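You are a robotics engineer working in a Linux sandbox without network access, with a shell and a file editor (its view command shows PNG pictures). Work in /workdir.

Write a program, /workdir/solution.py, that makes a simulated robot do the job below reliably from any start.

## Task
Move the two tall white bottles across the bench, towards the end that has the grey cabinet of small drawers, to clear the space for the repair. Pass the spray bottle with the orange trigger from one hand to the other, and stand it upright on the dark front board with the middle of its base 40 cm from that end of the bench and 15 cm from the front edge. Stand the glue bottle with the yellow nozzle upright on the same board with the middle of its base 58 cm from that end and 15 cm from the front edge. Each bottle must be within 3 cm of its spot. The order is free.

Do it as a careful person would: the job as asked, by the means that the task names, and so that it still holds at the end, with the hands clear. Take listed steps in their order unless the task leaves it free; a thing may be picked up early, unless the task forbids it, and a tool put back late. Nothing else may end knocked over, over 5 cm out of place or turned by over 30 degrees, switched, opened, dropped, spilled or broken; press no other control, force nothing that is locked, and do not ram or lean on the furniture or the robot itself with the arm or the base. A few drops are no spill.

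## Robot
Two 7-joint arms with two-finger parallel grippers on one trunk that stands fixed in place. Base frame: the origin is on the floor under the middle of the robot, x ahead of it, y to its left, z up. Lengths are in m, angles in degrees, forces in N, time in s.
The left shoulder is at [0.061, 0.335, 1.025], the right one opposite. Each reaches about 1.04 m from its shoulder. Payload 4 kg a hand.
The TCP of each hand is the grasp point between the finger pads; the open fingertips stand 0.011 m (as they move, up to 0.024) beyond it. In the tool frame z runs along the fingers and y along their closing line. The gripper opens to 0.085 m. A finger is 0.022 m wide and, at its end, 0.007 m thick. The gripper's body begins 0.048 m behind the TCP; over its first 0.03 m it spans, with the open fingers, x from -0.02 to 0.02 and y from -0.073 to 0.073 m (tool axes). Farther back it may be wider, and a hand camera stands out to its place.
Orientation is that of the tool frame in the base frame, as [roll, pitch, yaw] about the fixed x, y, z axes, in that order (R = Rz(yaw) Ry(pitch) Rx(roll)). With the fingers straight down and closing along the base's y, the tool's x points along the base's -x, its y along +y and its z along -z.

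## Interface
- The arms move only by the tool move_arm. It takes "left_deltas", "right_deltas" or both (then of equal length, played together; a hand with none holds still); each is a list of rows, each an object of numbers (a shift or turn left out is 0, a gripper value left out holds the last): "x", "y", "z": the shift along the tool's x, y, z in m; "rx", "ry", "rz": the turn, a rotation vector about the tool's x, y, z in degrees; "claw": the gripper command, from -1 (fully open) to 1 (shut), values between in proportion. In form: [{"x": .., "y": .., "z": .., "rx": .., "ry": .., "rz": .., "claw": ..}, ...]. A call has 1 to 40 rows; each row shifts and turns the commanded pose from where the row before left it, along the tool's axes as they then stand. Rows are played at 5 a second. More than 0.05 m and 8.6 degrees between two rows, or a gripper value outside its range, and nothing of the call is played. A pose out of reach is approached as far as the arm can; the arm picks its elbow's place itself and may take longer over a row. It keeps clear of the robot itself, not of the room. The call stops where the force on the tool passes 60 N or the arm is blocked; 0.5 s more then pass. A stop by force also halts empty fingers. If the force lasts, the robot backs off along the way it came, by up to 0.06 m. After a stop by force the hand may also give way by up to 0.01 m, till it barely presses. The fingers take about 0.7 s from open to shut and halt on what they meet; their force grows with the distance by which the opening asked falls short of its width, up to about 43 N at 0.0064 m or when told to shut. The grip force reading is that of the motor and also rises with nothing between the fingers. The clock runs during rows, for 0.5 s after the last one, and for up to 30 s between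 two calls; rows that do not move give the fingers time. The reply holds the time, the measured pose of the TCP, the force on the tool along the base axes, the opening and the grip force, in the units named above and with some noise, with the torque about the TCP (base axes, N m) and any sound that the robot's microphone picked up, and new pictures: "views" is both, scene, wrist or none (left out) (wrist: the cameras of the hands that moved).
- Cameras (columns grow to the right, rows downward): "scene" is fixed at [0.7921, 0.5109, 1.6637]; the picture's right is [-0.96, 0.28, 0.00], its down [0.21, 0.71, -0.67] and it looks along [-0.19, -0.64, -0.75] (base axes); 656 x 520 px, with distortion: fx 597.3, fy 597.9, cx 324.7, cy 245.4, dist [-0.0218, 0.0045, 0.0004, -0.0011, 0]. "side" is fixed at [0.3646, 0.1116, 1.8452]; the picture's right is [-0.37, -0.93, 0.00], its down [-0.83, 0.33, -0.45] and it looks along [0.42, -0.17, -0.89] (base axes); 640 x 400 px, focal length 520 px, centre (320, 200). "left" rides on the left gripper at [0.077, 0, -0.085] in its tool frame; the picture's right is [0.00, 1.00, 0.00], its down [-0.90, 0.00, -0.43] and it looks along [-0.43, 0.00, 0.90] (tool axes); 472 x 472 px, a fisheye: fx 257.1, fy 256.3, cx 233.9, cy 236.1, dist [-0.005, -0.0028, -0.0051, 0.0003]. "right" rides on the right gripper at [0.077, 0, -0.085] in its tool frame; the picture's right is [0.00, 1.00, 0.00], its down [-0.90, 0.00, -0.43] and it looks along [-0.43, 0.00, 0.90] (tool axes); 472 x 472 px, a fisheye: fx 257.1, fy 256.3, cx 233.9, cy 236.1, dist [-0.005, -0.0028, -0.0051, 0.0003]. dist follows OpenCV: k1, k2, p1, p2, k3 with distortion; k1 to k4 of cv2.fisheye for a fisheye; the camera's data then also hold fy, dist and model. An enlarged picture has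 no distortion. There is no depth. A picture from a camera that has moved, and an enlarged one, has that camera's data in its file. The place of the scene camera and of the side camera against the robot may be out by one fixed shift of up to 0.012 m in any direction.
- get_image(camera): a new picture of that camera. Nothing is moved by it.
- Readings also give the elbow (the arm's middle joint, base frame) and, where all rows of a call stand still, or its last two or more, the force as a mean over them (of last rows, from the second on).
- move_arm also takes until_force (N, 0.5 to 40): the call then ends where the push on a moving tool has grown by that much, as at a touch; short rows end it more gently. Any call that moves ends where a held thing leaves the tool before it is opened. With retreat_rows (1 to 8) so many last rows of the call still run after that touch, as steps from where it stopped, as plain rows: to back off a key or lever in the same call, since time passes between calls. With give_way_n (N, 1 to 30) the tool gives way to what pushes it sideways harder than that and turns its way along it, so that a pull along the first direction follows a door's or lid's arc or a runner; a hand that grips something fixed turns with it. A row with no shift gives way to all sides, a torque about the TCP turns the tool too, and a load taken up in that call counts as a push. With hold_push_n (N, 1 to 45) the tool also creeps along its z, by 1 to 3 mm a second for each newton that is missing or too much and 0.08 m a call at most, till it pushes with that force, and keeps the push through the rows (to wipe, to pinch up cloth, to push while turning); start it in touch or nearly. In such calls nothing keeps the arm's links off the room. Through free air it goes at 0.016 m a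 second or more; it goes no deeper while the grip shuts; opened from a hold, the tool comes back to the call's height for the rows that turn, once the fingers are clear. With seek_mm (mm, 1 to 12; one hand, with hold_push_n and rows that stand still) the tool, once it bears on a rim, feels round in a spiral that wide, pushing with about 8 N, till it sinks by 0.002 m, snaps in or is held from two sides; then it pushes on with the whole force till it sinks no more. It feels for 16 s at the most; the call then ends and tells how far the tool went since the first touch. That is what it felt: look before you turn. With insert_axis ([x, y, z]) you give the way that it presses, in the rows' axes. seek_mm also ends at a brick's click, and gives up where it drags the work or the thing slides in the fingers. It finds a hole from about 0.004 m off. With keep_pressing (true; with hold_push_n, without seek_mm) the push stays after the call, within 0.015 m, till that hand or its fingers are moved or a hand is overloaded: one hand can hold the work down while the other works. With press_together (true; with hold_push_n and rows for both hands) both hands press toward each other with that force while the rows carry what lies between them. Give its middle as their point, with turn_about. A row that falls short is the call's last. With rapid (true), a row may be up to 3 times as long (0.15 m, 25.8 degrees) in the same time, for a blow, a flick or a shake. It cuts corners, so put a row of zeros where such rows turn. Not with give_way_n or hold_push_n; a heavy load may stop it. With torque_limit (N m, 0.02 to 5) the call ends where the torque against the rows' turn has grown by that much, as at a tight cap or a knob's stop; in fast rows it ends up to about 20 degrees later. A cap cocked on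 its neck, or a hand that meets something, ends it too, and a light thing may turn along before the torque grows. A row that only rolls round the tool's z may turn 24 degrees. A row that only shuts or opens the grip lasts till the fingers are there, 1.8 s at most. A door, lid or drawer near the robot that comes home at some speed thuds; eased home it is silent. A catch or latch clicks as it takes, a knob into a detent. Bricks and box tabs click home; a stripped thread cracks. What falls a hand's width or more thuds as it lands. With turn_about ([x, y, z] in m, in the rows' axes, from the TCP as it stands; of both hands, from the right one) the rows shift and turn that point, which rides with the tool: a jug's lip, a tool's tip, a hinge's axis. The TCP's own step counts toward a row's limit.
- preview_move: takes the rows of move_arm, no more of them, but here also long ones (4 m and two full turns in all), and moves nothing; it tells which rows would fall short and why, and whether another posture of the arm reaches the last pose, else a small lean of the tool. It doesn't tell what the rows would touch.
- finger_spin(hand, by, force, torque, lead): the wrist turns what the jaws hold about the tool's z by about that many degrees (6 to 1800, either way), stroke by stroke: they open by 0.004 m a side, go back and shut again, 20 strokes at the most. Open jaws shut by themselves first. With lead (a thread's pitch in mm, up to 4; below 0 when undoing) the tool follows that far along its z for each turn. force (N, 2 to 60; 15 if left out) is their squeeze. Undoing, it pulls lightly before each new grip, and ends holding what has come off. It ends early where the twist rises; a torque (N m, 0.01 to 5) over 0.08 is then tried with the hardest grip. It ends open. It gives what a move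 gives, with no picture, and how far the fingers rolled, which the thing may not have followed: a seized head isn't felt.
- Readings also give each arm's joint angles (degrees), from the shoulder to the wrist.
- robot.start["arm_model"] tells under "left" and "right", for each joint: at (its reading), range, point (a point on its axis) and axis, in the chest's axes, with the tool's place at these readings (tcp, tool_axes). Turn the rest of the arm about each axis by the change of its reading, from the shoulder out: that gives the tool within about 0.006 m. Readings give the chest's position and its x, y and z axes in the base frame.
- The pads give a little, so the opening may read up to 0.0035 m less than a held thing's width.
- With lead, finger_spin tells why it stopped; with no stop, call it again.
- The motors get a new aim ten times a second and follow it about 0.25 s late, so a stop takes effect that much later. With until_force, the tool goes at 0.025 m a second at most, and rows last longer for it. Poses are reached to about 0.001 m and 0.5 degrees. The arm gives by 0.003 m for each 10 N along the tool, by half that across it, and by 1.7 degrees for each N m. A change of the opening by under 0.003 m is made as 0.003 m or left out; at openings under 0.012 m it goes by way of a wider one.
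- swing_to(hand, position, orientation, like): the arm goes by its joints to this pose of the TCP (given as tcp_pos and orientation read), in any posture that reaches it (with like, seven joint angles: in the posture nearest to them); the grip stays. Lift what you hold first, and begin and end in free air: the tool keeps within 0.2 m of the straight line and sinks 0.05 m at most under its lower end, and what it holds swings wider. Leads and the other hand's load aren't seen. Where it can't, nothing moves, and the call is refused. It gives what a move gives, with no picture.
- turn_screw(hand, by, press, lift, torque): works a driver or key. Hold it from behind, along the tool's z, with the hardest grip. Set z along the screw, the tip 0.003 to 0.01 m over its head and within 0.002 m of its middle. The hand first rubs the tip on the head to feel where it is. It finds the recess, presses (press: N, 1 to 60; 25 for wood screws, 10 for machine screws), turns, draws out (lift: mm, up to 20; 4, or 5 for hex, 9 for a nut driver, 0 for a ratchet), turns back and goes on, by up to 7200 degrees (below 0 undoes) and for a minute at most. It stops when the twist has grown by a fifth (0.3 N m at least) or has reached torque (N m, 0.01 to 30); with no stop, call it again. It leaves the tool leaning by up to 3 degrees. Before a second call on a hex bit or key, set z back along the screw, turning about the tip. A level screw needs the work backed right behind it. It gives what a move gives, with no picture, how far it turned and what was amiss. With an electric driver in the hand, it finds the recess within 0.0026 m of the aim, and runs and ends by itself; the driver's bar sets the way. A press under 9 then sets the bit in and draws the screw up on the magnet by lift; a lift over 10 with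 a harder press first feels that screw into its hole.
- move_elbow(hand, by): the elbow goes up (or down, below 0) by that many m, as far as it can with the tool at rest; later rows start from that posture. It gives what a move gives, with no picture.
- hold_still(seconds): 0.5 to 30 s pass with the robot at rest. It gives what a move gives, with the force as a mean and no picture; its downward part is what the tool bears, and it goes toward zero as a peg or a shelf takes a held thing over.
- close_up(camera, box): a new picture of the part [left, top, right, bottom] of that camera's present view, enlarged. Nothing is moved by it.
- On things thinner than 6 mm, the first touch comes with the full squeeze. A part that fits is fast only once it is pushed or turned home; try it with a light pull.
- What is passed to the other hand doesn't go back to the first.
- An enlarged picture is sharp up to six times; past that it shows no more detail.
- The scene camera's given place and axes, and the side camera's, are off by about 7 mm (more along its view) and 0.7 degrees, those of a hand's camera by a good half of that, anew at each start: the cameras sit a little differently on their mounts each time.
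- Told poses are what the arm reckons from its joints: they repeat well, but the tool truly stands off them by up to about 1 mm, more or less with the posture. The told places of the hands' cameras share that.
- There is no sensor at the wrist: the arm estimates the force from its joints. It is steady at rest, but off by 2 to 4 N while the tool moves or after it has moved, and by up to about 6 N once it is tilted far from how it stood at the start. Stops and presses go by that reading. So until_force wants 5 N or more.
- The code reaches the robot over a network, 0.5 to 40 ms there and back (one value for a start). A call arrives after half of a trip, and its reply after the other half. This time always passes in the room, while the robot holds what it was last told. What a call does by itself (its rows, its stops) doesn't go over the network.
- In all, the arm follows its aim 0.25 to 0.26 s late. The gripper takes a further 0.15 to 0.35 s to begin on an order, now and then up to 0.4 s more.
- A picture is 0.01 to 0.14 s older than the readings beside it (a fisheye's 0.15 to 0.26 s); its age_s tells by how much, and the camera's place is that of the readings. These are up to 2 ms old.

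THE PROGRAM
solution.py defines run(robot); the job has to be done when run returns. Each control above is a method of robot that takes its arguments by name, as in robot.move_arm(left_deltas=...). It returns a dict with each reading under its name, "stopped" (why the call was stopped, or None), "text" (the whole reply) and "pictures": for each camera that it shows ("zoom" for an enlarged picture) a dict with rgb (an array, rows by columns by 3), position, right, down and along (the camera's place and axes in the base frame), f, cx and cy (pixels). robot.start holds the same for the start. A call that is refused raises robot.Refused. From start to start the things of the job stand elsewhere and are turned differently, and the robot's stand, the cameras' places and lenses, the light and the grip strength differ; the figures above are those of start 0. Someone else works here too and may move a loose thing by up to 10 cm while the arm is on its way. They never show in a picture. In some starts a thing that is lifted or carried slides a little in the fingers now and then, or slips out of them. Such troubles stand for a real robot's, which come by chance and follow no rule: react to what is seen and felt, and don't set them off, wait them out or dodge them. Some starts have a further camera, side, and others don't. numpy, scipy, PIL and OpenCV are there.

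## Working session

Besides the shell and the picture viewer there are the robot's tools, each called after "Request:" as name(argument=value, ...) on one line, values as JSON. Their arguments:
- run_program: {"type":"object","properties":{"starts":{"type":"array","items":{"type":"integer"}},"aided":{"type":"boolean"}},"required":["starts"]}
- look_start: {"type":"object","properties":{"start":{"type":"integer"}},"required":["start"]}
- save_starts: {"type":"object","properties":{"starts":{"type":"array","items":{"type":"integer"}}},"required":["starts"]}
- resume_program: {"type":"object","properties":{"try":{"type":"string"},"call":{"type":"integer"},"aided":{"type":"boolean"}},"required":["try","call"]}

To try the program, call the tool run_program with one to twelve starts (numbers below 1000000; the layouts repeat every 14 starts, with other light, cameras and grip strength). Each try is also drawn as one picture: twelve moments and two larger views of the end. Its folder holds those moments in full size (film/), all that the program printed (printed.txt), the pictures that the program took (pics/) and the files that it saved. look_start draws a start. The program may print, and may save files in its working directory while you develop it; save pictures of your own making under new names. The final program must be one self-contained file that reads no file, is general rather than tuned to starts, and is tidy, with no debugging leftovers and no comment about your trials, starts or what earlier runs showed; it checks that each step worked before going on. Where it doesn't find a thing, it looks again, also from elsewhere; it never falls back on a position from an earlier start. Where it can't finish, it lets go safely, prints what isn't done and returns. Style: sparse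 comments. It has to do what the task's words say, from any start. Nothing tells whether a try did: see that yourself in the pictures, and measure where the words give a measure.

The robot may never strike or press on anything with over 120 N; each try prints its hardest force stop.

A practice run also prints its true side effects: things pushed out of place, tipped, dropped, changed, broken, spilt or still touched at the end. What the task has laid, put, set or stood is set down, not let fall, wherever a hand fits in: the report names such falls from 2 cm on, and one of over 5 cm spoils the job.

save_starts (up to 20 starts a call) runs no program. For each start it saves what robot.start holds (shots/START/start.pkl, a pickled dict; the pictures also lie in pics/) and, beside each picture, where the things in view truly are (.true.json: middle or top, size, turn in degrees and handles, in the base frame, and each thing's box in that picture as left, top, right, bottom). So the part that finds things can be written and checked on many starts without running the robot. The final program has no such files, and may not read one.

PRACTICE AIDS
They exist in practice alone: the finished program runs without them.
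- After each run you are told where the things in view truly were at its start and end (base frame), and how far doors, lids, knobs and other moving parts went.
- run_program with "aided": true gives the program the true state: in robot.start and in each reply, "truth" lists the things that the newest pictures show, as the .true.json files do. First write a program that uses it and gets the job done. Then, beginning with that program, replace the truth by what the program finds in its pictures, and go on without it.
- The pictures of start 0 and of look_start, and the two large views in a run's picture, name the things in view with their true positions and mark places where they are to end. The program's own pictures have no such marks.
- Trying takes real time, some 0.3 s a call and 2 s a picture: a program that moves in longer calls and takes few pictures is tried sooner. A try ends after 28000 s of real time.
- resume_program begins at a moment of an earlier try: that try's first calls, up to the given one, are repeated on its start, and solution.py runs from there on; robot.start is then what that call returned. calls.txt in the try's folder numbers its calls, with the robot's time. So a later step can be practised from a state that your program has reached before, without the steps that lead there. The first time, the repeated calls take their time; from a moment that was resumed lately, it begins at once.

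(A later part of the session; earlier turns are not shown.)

View /workdir/pics/pass301.png

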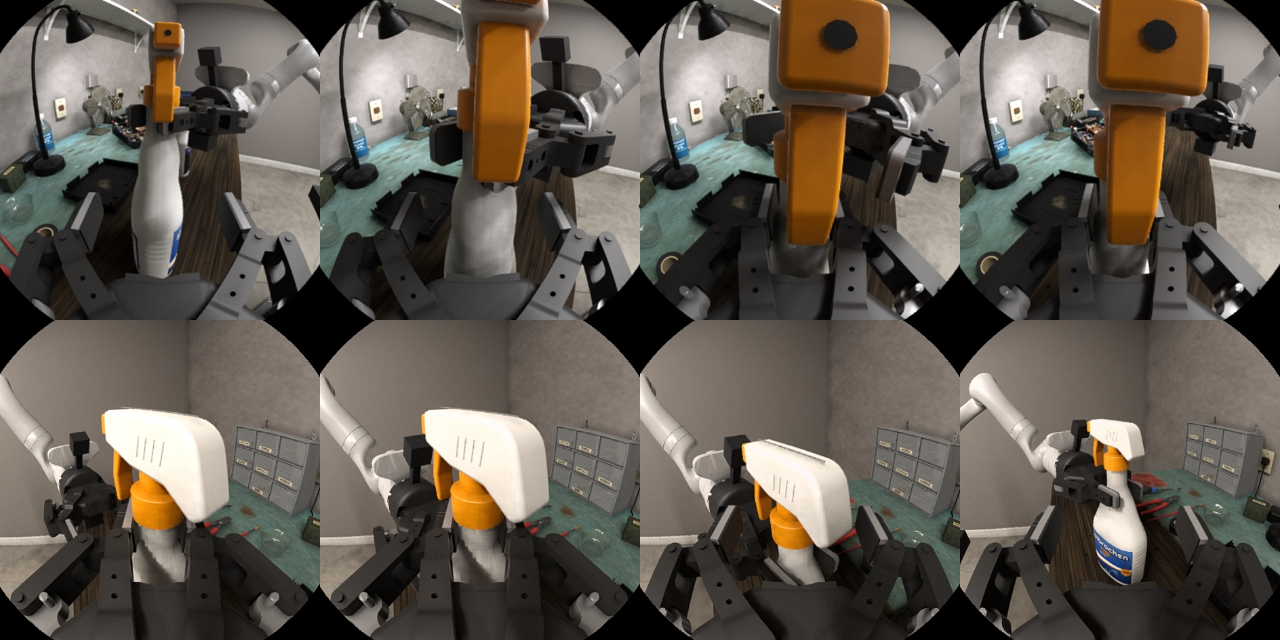

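View /workdir/runs/033_start301/film.png

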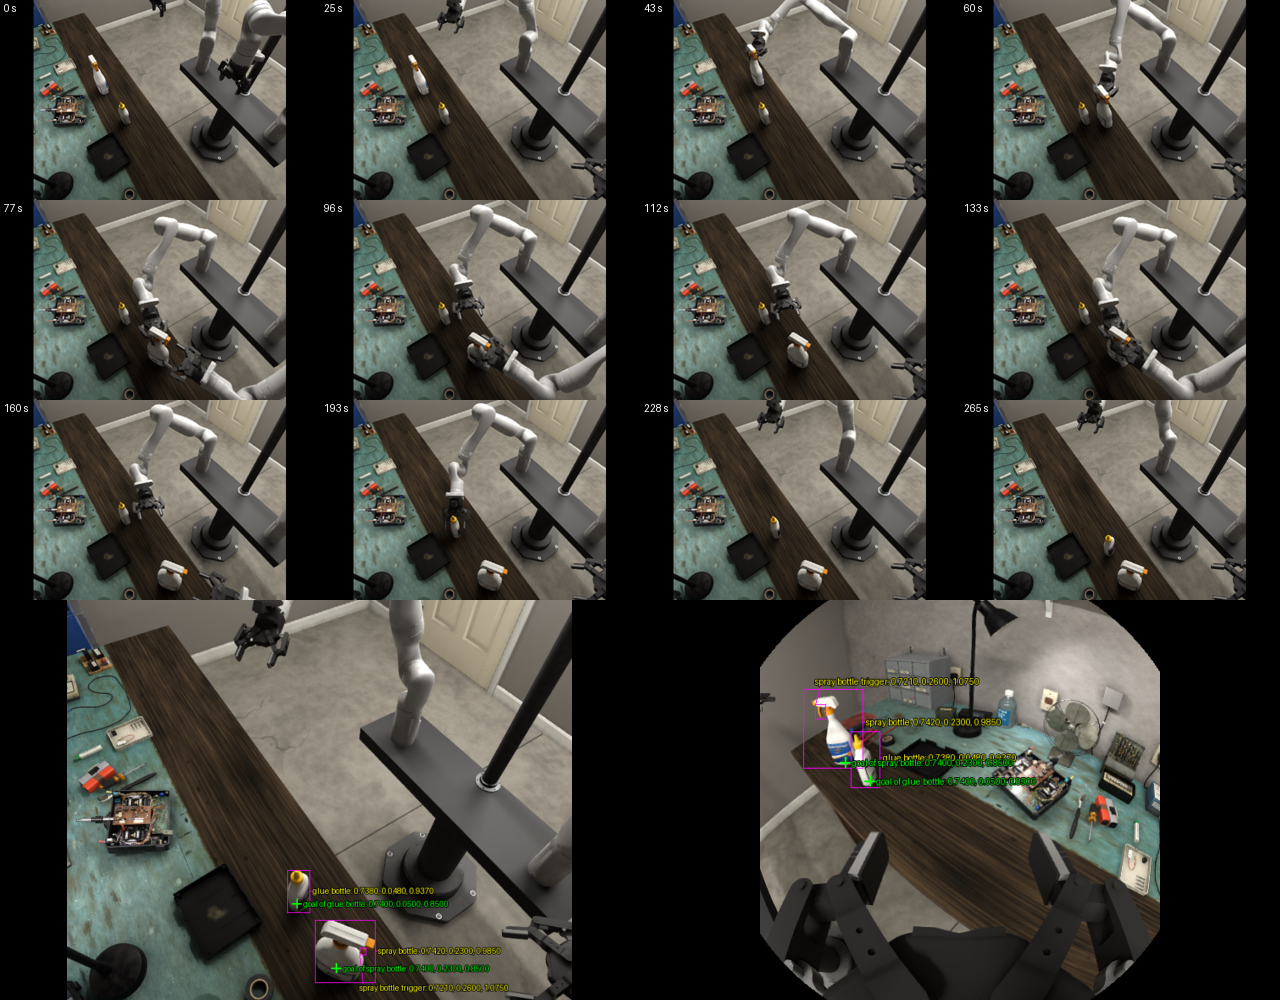

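Request:
run_program(starts=[312,313,314,315,316,317,318,319,320,321,322,323])

```text
start 312: the program ran to its end; ended at 155 s after 157 calls; force stops 0; side effects: none; picture: runs/034_start312/film.png
truly, at the start (base frame, m): spray bottle middle [0.733, -0.34, 0.985], turned -90.0 degrees; bench front board top [0.73, -0.34, 0.85], turned -90.0 degrees; glue bottle middle [0.696, -0.097, 0.937], turned -137.0 degrees
truly, at the end (base frame, m): spray bottle middle [0.739, 0.283, 0.985], turned -54.0 degrees; bench front board top [0.73, -0.34, 0.85], turned -90.0 degrees; glue bottle middle [0.738, 0.097, 0.937], turned -138.0 degrees; spray bottle trigger middle [0.718, 0.313, 1.075], turned to -0.0 degrees (shut 0.0, open 20.0)
truly, parts that move: spray bottle trigger turns from 0 (shut) to 20 (open) degrees: -0 at the start, -0 to -0 on the way, -0 at the end; left stick yoke turns from -28 (shut) to 28 (open) degrees: 0.4 at the start, 0.4 to 0.4 on the way, 0.4 at the end; left control stick turns from 0 (shut) to 28 (open) degrees: 0 at the start, 0 to 0 on the way, 0 at the end; right stick yoke turns from -28 (shut) to 28 (open) degrees: 0.4 at the start, 0.4 to 0.4 on the way, 0.4 at the end; right control stick turns from 0 (shut) to 28 (open) degrees: 0 at the start, 0 to 0 on the way, 0 at the end; yellow toggle switch turns from -14 (shut) to 14 (open) degrees: 14 at the start, 14 to 14 on the way, 14 at the end
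Done: the spray bottle stands on its spot.
Done: the glue bottle stands on its spot.

start 313: the program ran to its end; ended at 158 s after 154 calls; force stops 0; side effects: none; picture: runs/034_start313/film.png
truly, at the start (base frame, m): spray bottle middle [0.722, -0.356, 0.985], turned -90.0 degrees; bench front board top [0.73, -0.34, 0.85], turned -90.0 degrees; glue bottle middle [0.721, -0.123, 0.937], turned -122.0 degrees
truly, at the end (base frame, m): spray bottle middle [0.741, 0.28, 0.985], turned -55.0 degrees; bench front board top [0.73, -0.34, 0.85], turned -90.0 degrees; glue bottle middle [0.736, 0.099, 0.937], turned -142.0 degrees; spray bottle trigger middle [0.721, 0.31, 1.075], turned to -0.0 degrees (shut 0.0, open 20.0)
truly, parts that move: spray bottle trigger turns from 0 (shut) to 20 (open) degrees: -0 at the start, -0 to -0 on the way, -0 at the end; left stick yoke turns from -28 (shut) to 28 (open) degrees: 0.4 at the start, 0.4 to 0.4 on the way, 0.4 at the end; left control stick turns from 0 (shut) to 28 (open) degrees: 0 at the start, 0 to 0 on the way, 0 at the end; right stick yoke turns from -28 (shut) to 28 (open) degrees: 0.4 at the start, 0.4 to 0.4 on the way, 0.4 at the end; right control stick turns from 0 (shut) to 28 (open) degrees: 0 at the start, 0 to 0 on the way, 0 at the end; yellow toggle switch turns from -14 (shut) to 14 (open) degrees: 14 at the start, 14 to 14 on the way, 14 at the end; aerial tip slides from 0 (shut) to 145 (open) mm: -0 at the start, -0 to -0 on the way, -0 at the end; red toggle switch turns from -14 (shut) to 14 (open) degrees: 14 at the start, 14 to 14 on the way, 14 at the end
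Done: the spray bottle stands on its spot.
Done: the glue bottle stands on its spot.

start 314: the program ran to its end; ended at 189 s after 183 calls; force stops 0; side effects: none; picture: runs/034_start314/film.png
truly, at the start (base frame, m): spray bottle middle [0.712, -0.396, 0.985], turned -90.0 degrees; bench front board top [0.68, -0.34, 0.85], turned -90.0 degrees; glue bottle middle [0.708, -0.124, 0.937], turned 50.0 degrees
truly, at the end (base frame, m): spray bottle middle [0.693, 0.281, 0.985], turned -55.0 degrees; bench front board top [0.68, -0.34, 0.85], turned -90.0 degrees; glue bottle middle [0.693, 0.099, 0.937], turned 37.0 degrees; spray bottle trigger middle [0.673, 0.311, 1.075], turned to -0.0 degrees (shut 0.0, open 20.0); pliers middle [0.882, 0.353, 0.858], turned 10.0 degrees
truly, parts that move: spray bottle trigger turns from 0 (shut) to 20 (open) degrees: -0 at the start, -0 to -0 on the way, -0 at the end; left control stick turns from 0 (shut) to 28 (open) degrees: 0 at the start, 0 to 0 on the way, 0 at the end; aerial tip slides from 0 (shut) to 145 (open) mm: -0 at the start, -0 to -0 on the way, -0 at the end; right stick yoke turns from -28 (shut) to 28 (open) degrees: 0.4 at the start, 0.4 to 0.4 on the way, 0.4 at the end; right control stick turns from 0 (shut) to 28 (open) degrees: 0 at the start, 0 to 0 on the way, 0 at the end; left stick yoke turns from -28 (shut) to 28 (open) degrees: 0.4 at the start, 0.4 to 0.4 on the way, 0.4 at the end; yellow toggle switch turns from -14 (shut) to 14 (open) degrees: 14 at the start, 14 to 14 on the way, 14 at the end; red toggle switch turns from -14 (shut) to 14 (open) degrees: 14 at the start, 14 to 14 on the way, 14 at the end
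Setback: the left hand did not arrive: stopped in row 8 (left hand): the held thing left the tool; the commanded pose is now the measured one.
Done: the spray bottle stands on its spot.
Done: the glue bottle stands on its spot.

start 315: the program ran to its end; ended at 216 s after 230 calls; force stops 0; side effects: none; picture: runs/034_start315/film.png
truly, at the start (base frame, m): spray bottle middle [0.786, -0.454, 0.985], turned -90.0 degrees; bench front board top [0.73, -0.39, 0.85], turned -90.0 degrees; glue bottle middle [0.765, -0.175, 0.937], turned -86.0 degrees
truly, at the end (base frame, m): spray bottle middle [0.742, 0.229, 0.985], turned -55.0 degrees; bench front board top [0.73, -0.39, 0.85], turned -90.0 degrees; glue bottle middle [0.74, 0.046, 0.937], turned -133.0 degrees; spray bottle trigger middle [0.721, 0.259, 1.075], turned to -0.0 degrees (shut 0.0, open 20.0)
truly, parts that move: spray bottle trigger turns from 0 (shut) to 20 (open) degrees: -0 at the start, -0 to -0 on the way, -0 at the end; left stick yoke turns from -28 (shut) to 28 (open) degrees: 0.4 at the start, 0.4 to 0.4 on the way, 0.4 at the end; yellow toggle switch turns from -14 (shut) to 14 (open) degrees: 14 at the start, 14 to 14 on the way, 14 at the end; left control stick turns from 0 (shut) to 28 (open) degrees: 0 at the start, 0 to 0 on the way, 0 at the end; right stick yoke turns from -28 (shut) to 28 (open) degrees: 0.4 at the start, 0.4 to 0.4 on the way, 0.4 at the end; right control stick turns from 0 (shut) to 28 (open) degrees: 0 at the start, 0 to 0 on the way, 0 at the end; aerial tip slides from 0 (shut) to 145 (open) mm: -0 at the start, -0 to -0 on the way, -0 at the end
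Setback: the spray bottle is no longer properly in the right hand.
Setback: the spray bottle has slid in the right hand.
Setback: the spray bottle has slid in the left hand.
Done: the spray bottle stands on its spot.
Done: the glue bottle stands on its spot.

start 316: the program ran to its end; ended at 168 s after 157 calls; force stops 0; side effects: none; picture: runs/034_start316/film.png
truly, at the start (base frame, m): spray bottle middle [0.808, -0.399, 0.985], turned -90.0 degrees; bench front board top [0.73, -0.34, 0.85], turned -90.0 degrees; glue bottle middle [0.782, -0.127, 0.937], turned 88.0 degrees
truly, at the end (base frame, m): spray bottle middle [0.743, 0.278, 0.985], turned -55.0 degrees; bench front board top [0.73, -0.34, 0.85], turned -90.0 degrees; glue bottle middle [0.743, 0.097, 0.937], turned 44.0 degrees; spray bottle trigger middle [0.722, 0.308, 1.075], turned to -0.0 degrees (shut 0.0, open 20.0)
truly, parts that move: spray bottle trigger turns from 0 (shut) to 20 (open) degrees: -0 at the start, -0 to -0 on the way, -0 at the end; left stick yoke turns from -28 (shut) to 28 (open) degrees: 0.4 at the start, 0.4 to 0.4 on the way, 0.4 at the end; left control stick turns from 0 (shut) to 28 (open) degrees: 0 at the start, 0 to 0 on the way, 0 at the end; right stick yoke turns from -28 (shut) to 28 (open) degrees: 0.4 at the start, 0.4 to 0.4 on the way, 0.4 at the end; right control stick turns from 0 (shut) to 28 (open) degrees: 0 at the start, 0 to 0 on the way, 0 at the end; red toggle switch turns from -14 (shut) to 14 (open) degrees: 14 at the start, 14 to 14 on the way, 14 at the end; yellow toggle switch turns from -14 (shut) to 14 (open) degrees: 14 at the start, 14 to 14 on the way, 14 at the end; aerial tip slides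 from 0 (shut) to 145 (open) mm: -0 at the start, -0 to -0 on the way, -0 at the end
Done: the spray bottle stands on its spot.
Done: the glue bottle stands on its spot.

start 317: the program ran to its end; ended at 153 s after 154 calls; force stops 0; side effects: none; picture: runs/034_start317/film.png
truly, at the start (base frame, m): spray bottle middle [0.755, -0.29, 0.985], turned -90.0 degrees; bench front board top [0.73, -0.29, 0.85], turned -90.0 degrees; glue bottle middle [0.745, -0.095, 0.937], turned -113.0 degrees
truly, at the end (base frame, m): spray bottle middle [0.739, 0.329, 0.985], turned -56.0 degrees; bench front board top [0.73, -0.29, 0.85], turned -90.0 degrees; glue bottle middle [0.74, 0.151, 0.937], turned -146.0 degrees; spray bottle trigger middle [0.718, 0.36, 1.075], turned to -0.0 degrees (shut 0.0, open 20.0)
truly, parts that move: spray bottle trigger turns from 0 (shut) to 20 (open) degrees: -0 at the start, -0 to -0 on the way, -0 at the end; right stick yoke turns from -28 (shut) to 28 (open) degrees: 0.4 at the start, 0.4 to 0.4 on the way, 0.4 at the end; right control stick turns from 0 (shut) to 28 (open) degrees: 0 at the start, 0 to 0 on the way, 0 at the end; red toggle switch turns from -14 (shut) to 14 (open) degrees: 14 at the start, 14 to 14 on the way, 14 at the end; left stick yoke turns from -28 (shut) to 28 (open) degrees: 0.4 at the start, 0.4 to 0.4 on the way, 0.4 at the end; left control stick turns from 0 (shut) to 28 (open) degrees: 0 at the start, 0 to 0 on the way, 0 at the end; yellow toggle switch turns from -14 (shut) to 14 (open) degrees: 14 at the start, 14 to 14 on the way, 14 at the end
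Done: the spray bottle stands on its spot.
Done: the glue bottle stands on its spot.

start 318: the program ran to its end; ended at 243 s after 232 calls; force stops 0; side effects: none; picture: runs/034_start318/film.png
truly, at the start (base frame, m): spray bottle middle [0.853, -0.423, 0.985], turned -90.0 degrees; bench front board top [0.78, -0.39, 0.85], turned -90.0 degrees; glue bottle middle [0.865, -0.209, 0.937], turned -71.0 degrees
truly, at the end (base frame, m): spray bottle middle [0.795, 0.228, 0.985], turned -56.0 degrees; bench front board top [0.78, -0.39, 0.85], turned -90.0 degrees; glue bottle middle [0.78, 0.06, 0.937], turned -30.0 degrees; spray bottle trigger middle [0.774, 0.258, 1.075], turned to -0.0 degrees (shut 0.0, open 20.0)
truly, parts that move: spray bottle trigger turns from 0 (shut) to 20 (open) degrees: -0 at the start, -0 to -0 on the way, -0 at the end; left stick yoke turns from -28 (shut) to 28 (open) degrees: 0.4 at the start, 0.4 to 0.4 on the way, 0.4 at the end; right stick yoke turns from -28 (shut) to 28 (open) degrees: 0.4 at the start, 0.4 to 0.4 on the way, 0.4 at the end; right control stick turns from 0 (shut) to 28 (open) degrees: 0 at the start, 0 to 0 on the way, 0 at the end; yellow toggle switch turns from -14 (shut) to 14 (open) degrees: 14 at the start, 14 to 14 on the way, 14 at the end; left control stick turns from 0 (shut) to 28 (open) degrees: 0 at the start, 0 to 0 on the way, 0 at the end; aerial tip slides from 0 (shut) to 145 (open) mm: -0 at the start, -0 to -0 on the way, -0 at the end; red toggle switch turns from -14 (shut) to 14 (open) degrees: 14 at the start, 14 to 14 on the way, 14 at the end
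Setback: the glue bottle has slid in the left hand.
Setback: the glue bottle has slid in the left hand.
Setback: the glue bottle has slid in the left hand.
Done: the spray bottle stands on its spot.
Done: the glue bottle stands on its spot.

start 319: the program ran to its end; ended at 204 s after 218 calls; force stops 0; side effects: none; picture: runs/034_start319/film.png
truly, at the start (base frame, m): spray bottle middle [0.718, -0.248, 0.985], turned -90.0 degrees; bench front board top [0.68, -0.34, 0.85], turned -90.0 degrees; glue bottle middle [0.695, -0.11, 0.937], turned 5.0 degrees
truly, at the end (base frame, m): spray bottle middle [0.693, 0.275, 0.985], turned -57.0 degrees; bench front board top [0.68, -0.34, 0.85], turned -90.0 degrees; glue bottle middle [0.69, 0.096, 0.937], turned 36.0 degrees; spray bottle trigger middle [0.673, 0.306, 1.075], turned to -0.0 degrees (shut 0.0, open 20.0); pliers middle [0.882, 0.352, 0.858], turned 10.0 degrees
truly, parts that move: spray bottle trigger turns from 0 (shut) to 20 (open) degrees: -0 at the start, -0 to -0 on the way, -0 at the end; left stick yoke turns from -28 (shut) to 28 (open) degrees: 0.4 at the start, 0.4 to 0.4 on the way, 0.4 at the end; left control stick turns from 0 (shut) to 28 (open) degrees: 0 at the start, 0 to 0 on the way, 0 at the end; right stick yoke turns from -28 (shut) to 28 (open) degrees: 0.4 at the start, 0.4 to 0.4 on the way, 0.4 at the end; right control stick turns from 0 (shut) to 28 (open) degrees: 0 at the start, 0 to 0 on the way, 0 at the end; yellow toggle switch turns from -14 (shut) to 14 (open) degrees: 14 at the start, 14 to 14 on the way, 14 at the end; aerial tip slides from 0 (shut) to 145 (open) mm: -0 at the start, -0 to -0 on the way, -0 at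 the end
Setback: the glue bottle has slid in the right hand.
Setback: the glue bottle has slid in the right hand.
Done: the spray bottle stands on its spot.
Done: the glue bottle stands on its spot.

start 320: the program ran to its end; ended at 155 s after 152 calls; force stops 0; side effects: none; picture: runs/034_start320/film.png
truly, at the start (base frame, m): spray bottle middle [0.731, -0.253, 0.985], turned -90.0 degrees; bench front board top [0.73, -0.29, 0.85], turned -90.0 degrees; glue bottle middle [0.735, -0.116, 0.937], turned -105.0 degrees; spray bottle trigger middle [0.731, -0.216, 1.075], turned to -0.0 degrees (shut 0.0, open 20.0)
truly, at the end (base frame, m): spray bottle middle [0.74, 0.328, 0.985], turned -55.0 degrees; bench front board top [0.73, -0.29, 0.85], turned -90.0 degrees; glue bottle middle [0.74, 0.148, 0.937], turned -149.0 degrees; spray bottle trigger middle [0.719, 0.358, 1.075], turned to -0.0 degrees (shut 0.0, open 20.0)
truly, parts that move: spray bottle trigger turns from 0 (shut) to 20 (open) degrees: -0 at the start, -0 to -0 on the way, -0 at the end; left stick yoke turns from -28 (shut) to 28 (open) degrees: 0.4 at the start, 0.4 to 0.4 on the way, 0.4 at the end; left control stick turns from 0 (shut) to 28 (open) degrees: 0 at the start, 0 to 0 on the way, 0 at the end; right stick yoke turns from -28 (shut) to 28 (open) degrees: 0.4 at the start, 0.4 to 0.4 on the way, 0.4 at the end; yellow toggle switch turns from -14 (shut) to 14 (open) degrees: 14 at the start, 14 to 14 on the way, 14 at the end; right control stick turns from 0 (shut) to 28 (open) degrees: 0 at the start, 0 to 0 on the way, 0 at the end; aerial tip slides from 0 (shut) to 145 (open) mm: -0 at the start, -0 to -0 on the way, -0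 at the end; red toggle switch turns from -14 (shut) to 14 (open) degrees: 14 at the start, 14 to 14 on the way, 14 at the end
Done: the spray bottle stands on its spot.
Done: the glue bottle stands on its spot.

start 321: the program ran to its end; ended at 159 s after 160 calls; force stops 0; side effects: none; picture: runs/034_start321/film.png
truly, at the start (base frame, m): spray bottle middle [0.713, -0.306, 0.985], turned -90.0 degrees; bench front board top [0.68, -0.29, 0.85], turned -90.0 degrees; glue bottle middle [0.679, -0.039, 0.937], turned -26.0 degrees
truly, at the end (base frame, m): spray bottle middle [0.692, 0.33, 0.985], turned -55.0 degrees; bench front board top [0.68, -0.29, 0.85], turned -90.0 degrees; glue bottle middle [0.691, 0.153, 0.937], turned -37.0 degrees; spray bottle trigger middle [0.671, 0.36, 1.075], turned to -0.0 degrees (shut 0.0, open 20.0); pliers middle [0.882, 0.402, 0.858], turned 10.0 degrees
truly, parts that move: spray bottle trigger turns from 0 (shut) to 20 (open) degrees: -0 at the start, -0 to -0 on the way, -0 at the end; right stick yoke turns from -28 (shut) to 28 (open) degrees: 0.4 at the start, 0.4 to 0.4 on the way, 0.4 at the end; right control stick turns from 0 (shut) to 28 (open) degrees: 0 at the start, 0 to 0 on the way, 0 at the end; left stick yoke turns from -28 (shut) to 28 (open) degrees: 0.4 at the start, 0.4 to 0.4 on the way, 0.4 at the end; left control stick turns from 0 (shut) to 28 (open) degrees: 0 at the start, 0 to 0 on the way, 0 at the end; yellow toggle switch turns from -14 (shut) to 14 (open) degrees: 14 at the start, 14 to 14 on the way, 14 at the end
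Done: the spray bottle stands on its spot.
Done: the glue bottle stands on its spot.

start 322: the program ran to its end; ended at 156 s after 151 calls; force stops 0; side effects: none; picture: runs/034_start322/film.png
truly, at the start (base frame, m): spray bottle middle [0.831, -0.32, 0.985], turned -90.0 degrees; bench front board top [0.78, -0.39, 0.85], turned -90.0 degrees; glue bottle middle [0.792, -0.18, 0.937], turned 43.0 degrees; spray bottle trigger middle [0.831, -0.283, 1.075], turned to -0.0 degrees (shut 0.0, open 20.0)
truly, at the end (base frame, m): spray bottle middle [0.792, 0.224, 0.985], turned -55.0 degrees; bench front board top [0.78, -0.39, 0.85], turned -90.0 degrees; glue bottle middle [0.79, 0.046, 0.937], turned 37.0 degrees; spray bottle trigger middle [0.771, 0.254, 1.075], turned to -0.0 degrees (shut 0.0, open 20.0)
truly, parts that move: spray bottle trigger turns from 0 (shut) to 20 (open) degrees: -0 at the start, -0 to -0 on the way, -0 at the end; left stick yoke turns from -28 (shut) to 28 (open) degrees: 0.4 at the start, 0.4 to 0.4 on the way, 0.4 at the end; left control stick turns from 0 (shut) to 28 (open) degrees: 0 at the start, 0 to 0 on the way, 0 at the end; yellow toggle switch turns from -14 (shut) to 14 (open) degrees: 14 at the start, 14 to 14 on the way, 14 at the end; right stick yoke turns from -28 (shut) to 28 (open) degrees: 0.4 at the start, 0.4 to 0.4 on the way, 0.4 at the end; right control stick turns from 0 (shut) to 28 (open) degrees: 0 at the start, 0 to 0 on the way, 0 at the end; aerial tip slides from 0 (shut) to 145 (open) mm: -0 at the start, -0 to -0 on the way, -0 at the end; red toggle switch turns from -14 (shut) to 14 (open) degrees: 14 at the start, 14 to 14 on the way, 14 at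 the end
Done: the spray bottle stands on its spot.
Done: the glue bottle stands on its spot.

start 323: the program ran to its end; ended at 228 s after 216 calls; force stops 0; side effects: none; picture: runs/034_start323/film.png
truly, at the start (base frame, m): spray bottle middle [0.833, -0.225, 0.985], turned -90.0 degrees; bench front board top [0.78, -0.29, 0.85], turned -90.0 degrees; glue bottle middle [0.809, -0.065, 0.937], turned 50.0 degrees
truly, at the end (base frame, m): spray bottle middle [0.799, 0.325, 0.985], turned -55.0 degrees; bench front board top [0.78, -0.29, 0.85], turned -90.0 degrees; glue bottle middle [0.789, 0.15, 0.937], turned 37.0 degrees; spray bottle trigger middle [0.778, 0.355, 1.075], turned to -0.0 degrees (shut 0.0, open 20.0)
truly, parts that move: spray bottle trigger turns from 0 (shut) to 20 (open) degrees: -0 at the start, -0 to -0 on the way, -0 at the end; left stick yoke turns from -28 (shut) to 28 (open) degrees: 0.4 at the start, 0.4 to 0.4 on the way, 0.4 at the end; left control stick turns from 0 (shut) to 28 (open) degrees: 0 at the start, 0 to 0 on the way, 0 at the end; yellow toggle switch turns from -14 (shut) to 14 (open) degrees: 14 at the start, 14 to 14 on the way, 14 at the end; right stick yoke turns from -28 (shut) to 28 (open) degrees: 0.4 at the start, 0.4 to 0.4 on the way, 0.4 at the end; right control stick turns from 0 (shut) to 28 (open) degrees: 0 at the start, 0 to 0 on the way, 0 at the end; aerial tip slides from 0 (shut) to 145 (open) mm: -0 at the start, -0 to -0 on the way, -0 at the end; red toggle switch turns from -14 (shut) to 14 (open) degrees: 14 at the start, 14 to 14 on the way, 14 at the end
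Setback: the left hand did not arrive: stopped in row 5 (left hand): the held thing left the tool; the commanded pose is now the measured one.
Setback: the glue bottle has slid in the right hand.
Done: the spray bottle stands on its spot.
Done: the glue bottle stands on its spot.
```

```bash
cd /workdir/dev && python t_pass.py 034; cmp /workdir/solution.py final.py && cmp /workdir/solution.py /workdir/runs/034_start323/solution.py && echo "solution.py is the file that was run"
```

```text
312 lift 21 mm tilt 1 credit 0.74
313 lift 21 mm tilt 1 credit 0.78
314 lift 29 mm tilt 1 credit 0.77
315 lift 22 mm tilt 2 credit 0.78
316 lift 21 mm tilt 9 credit 0.69
317 lift 23 mm tilt 1 credit 0.77
318 lift 27 mm tilt 0 credit 0.78
319 lift 26 mm tilt 1 credit 0.75
320 lift 27 mm tilt 1 credit 0.74
321 lift 20 mm tilt 1 credit 0.76
322 lift 20 mm tilt 0 credit 0.76
323 lift 18 mm tilt 1 credit 0.78
solution.py is the file that was run
```

View /workdir/pics/passes.png

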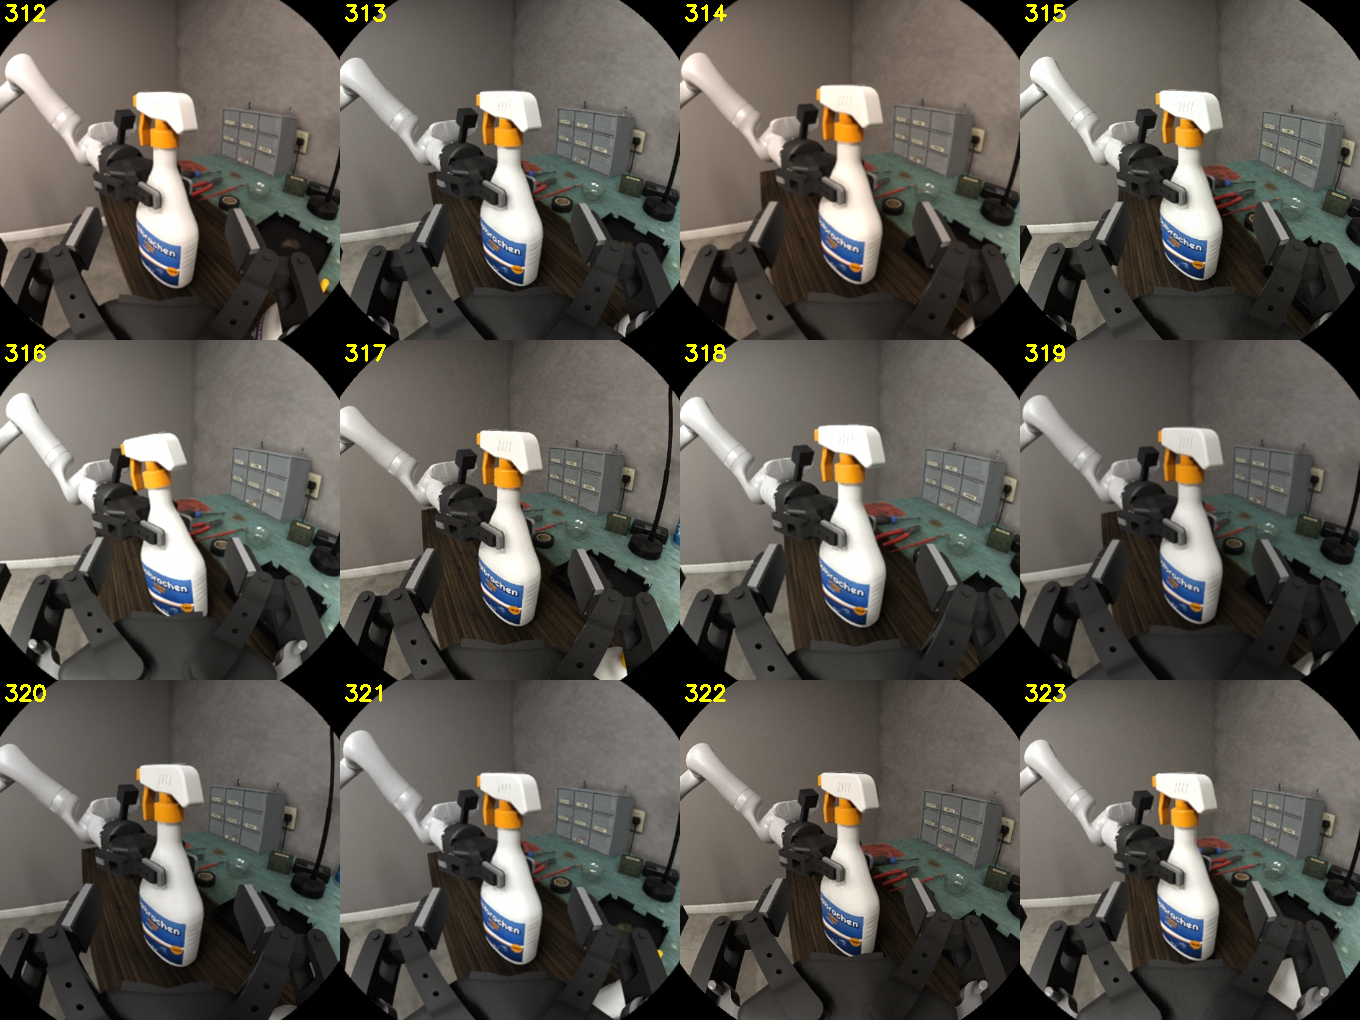

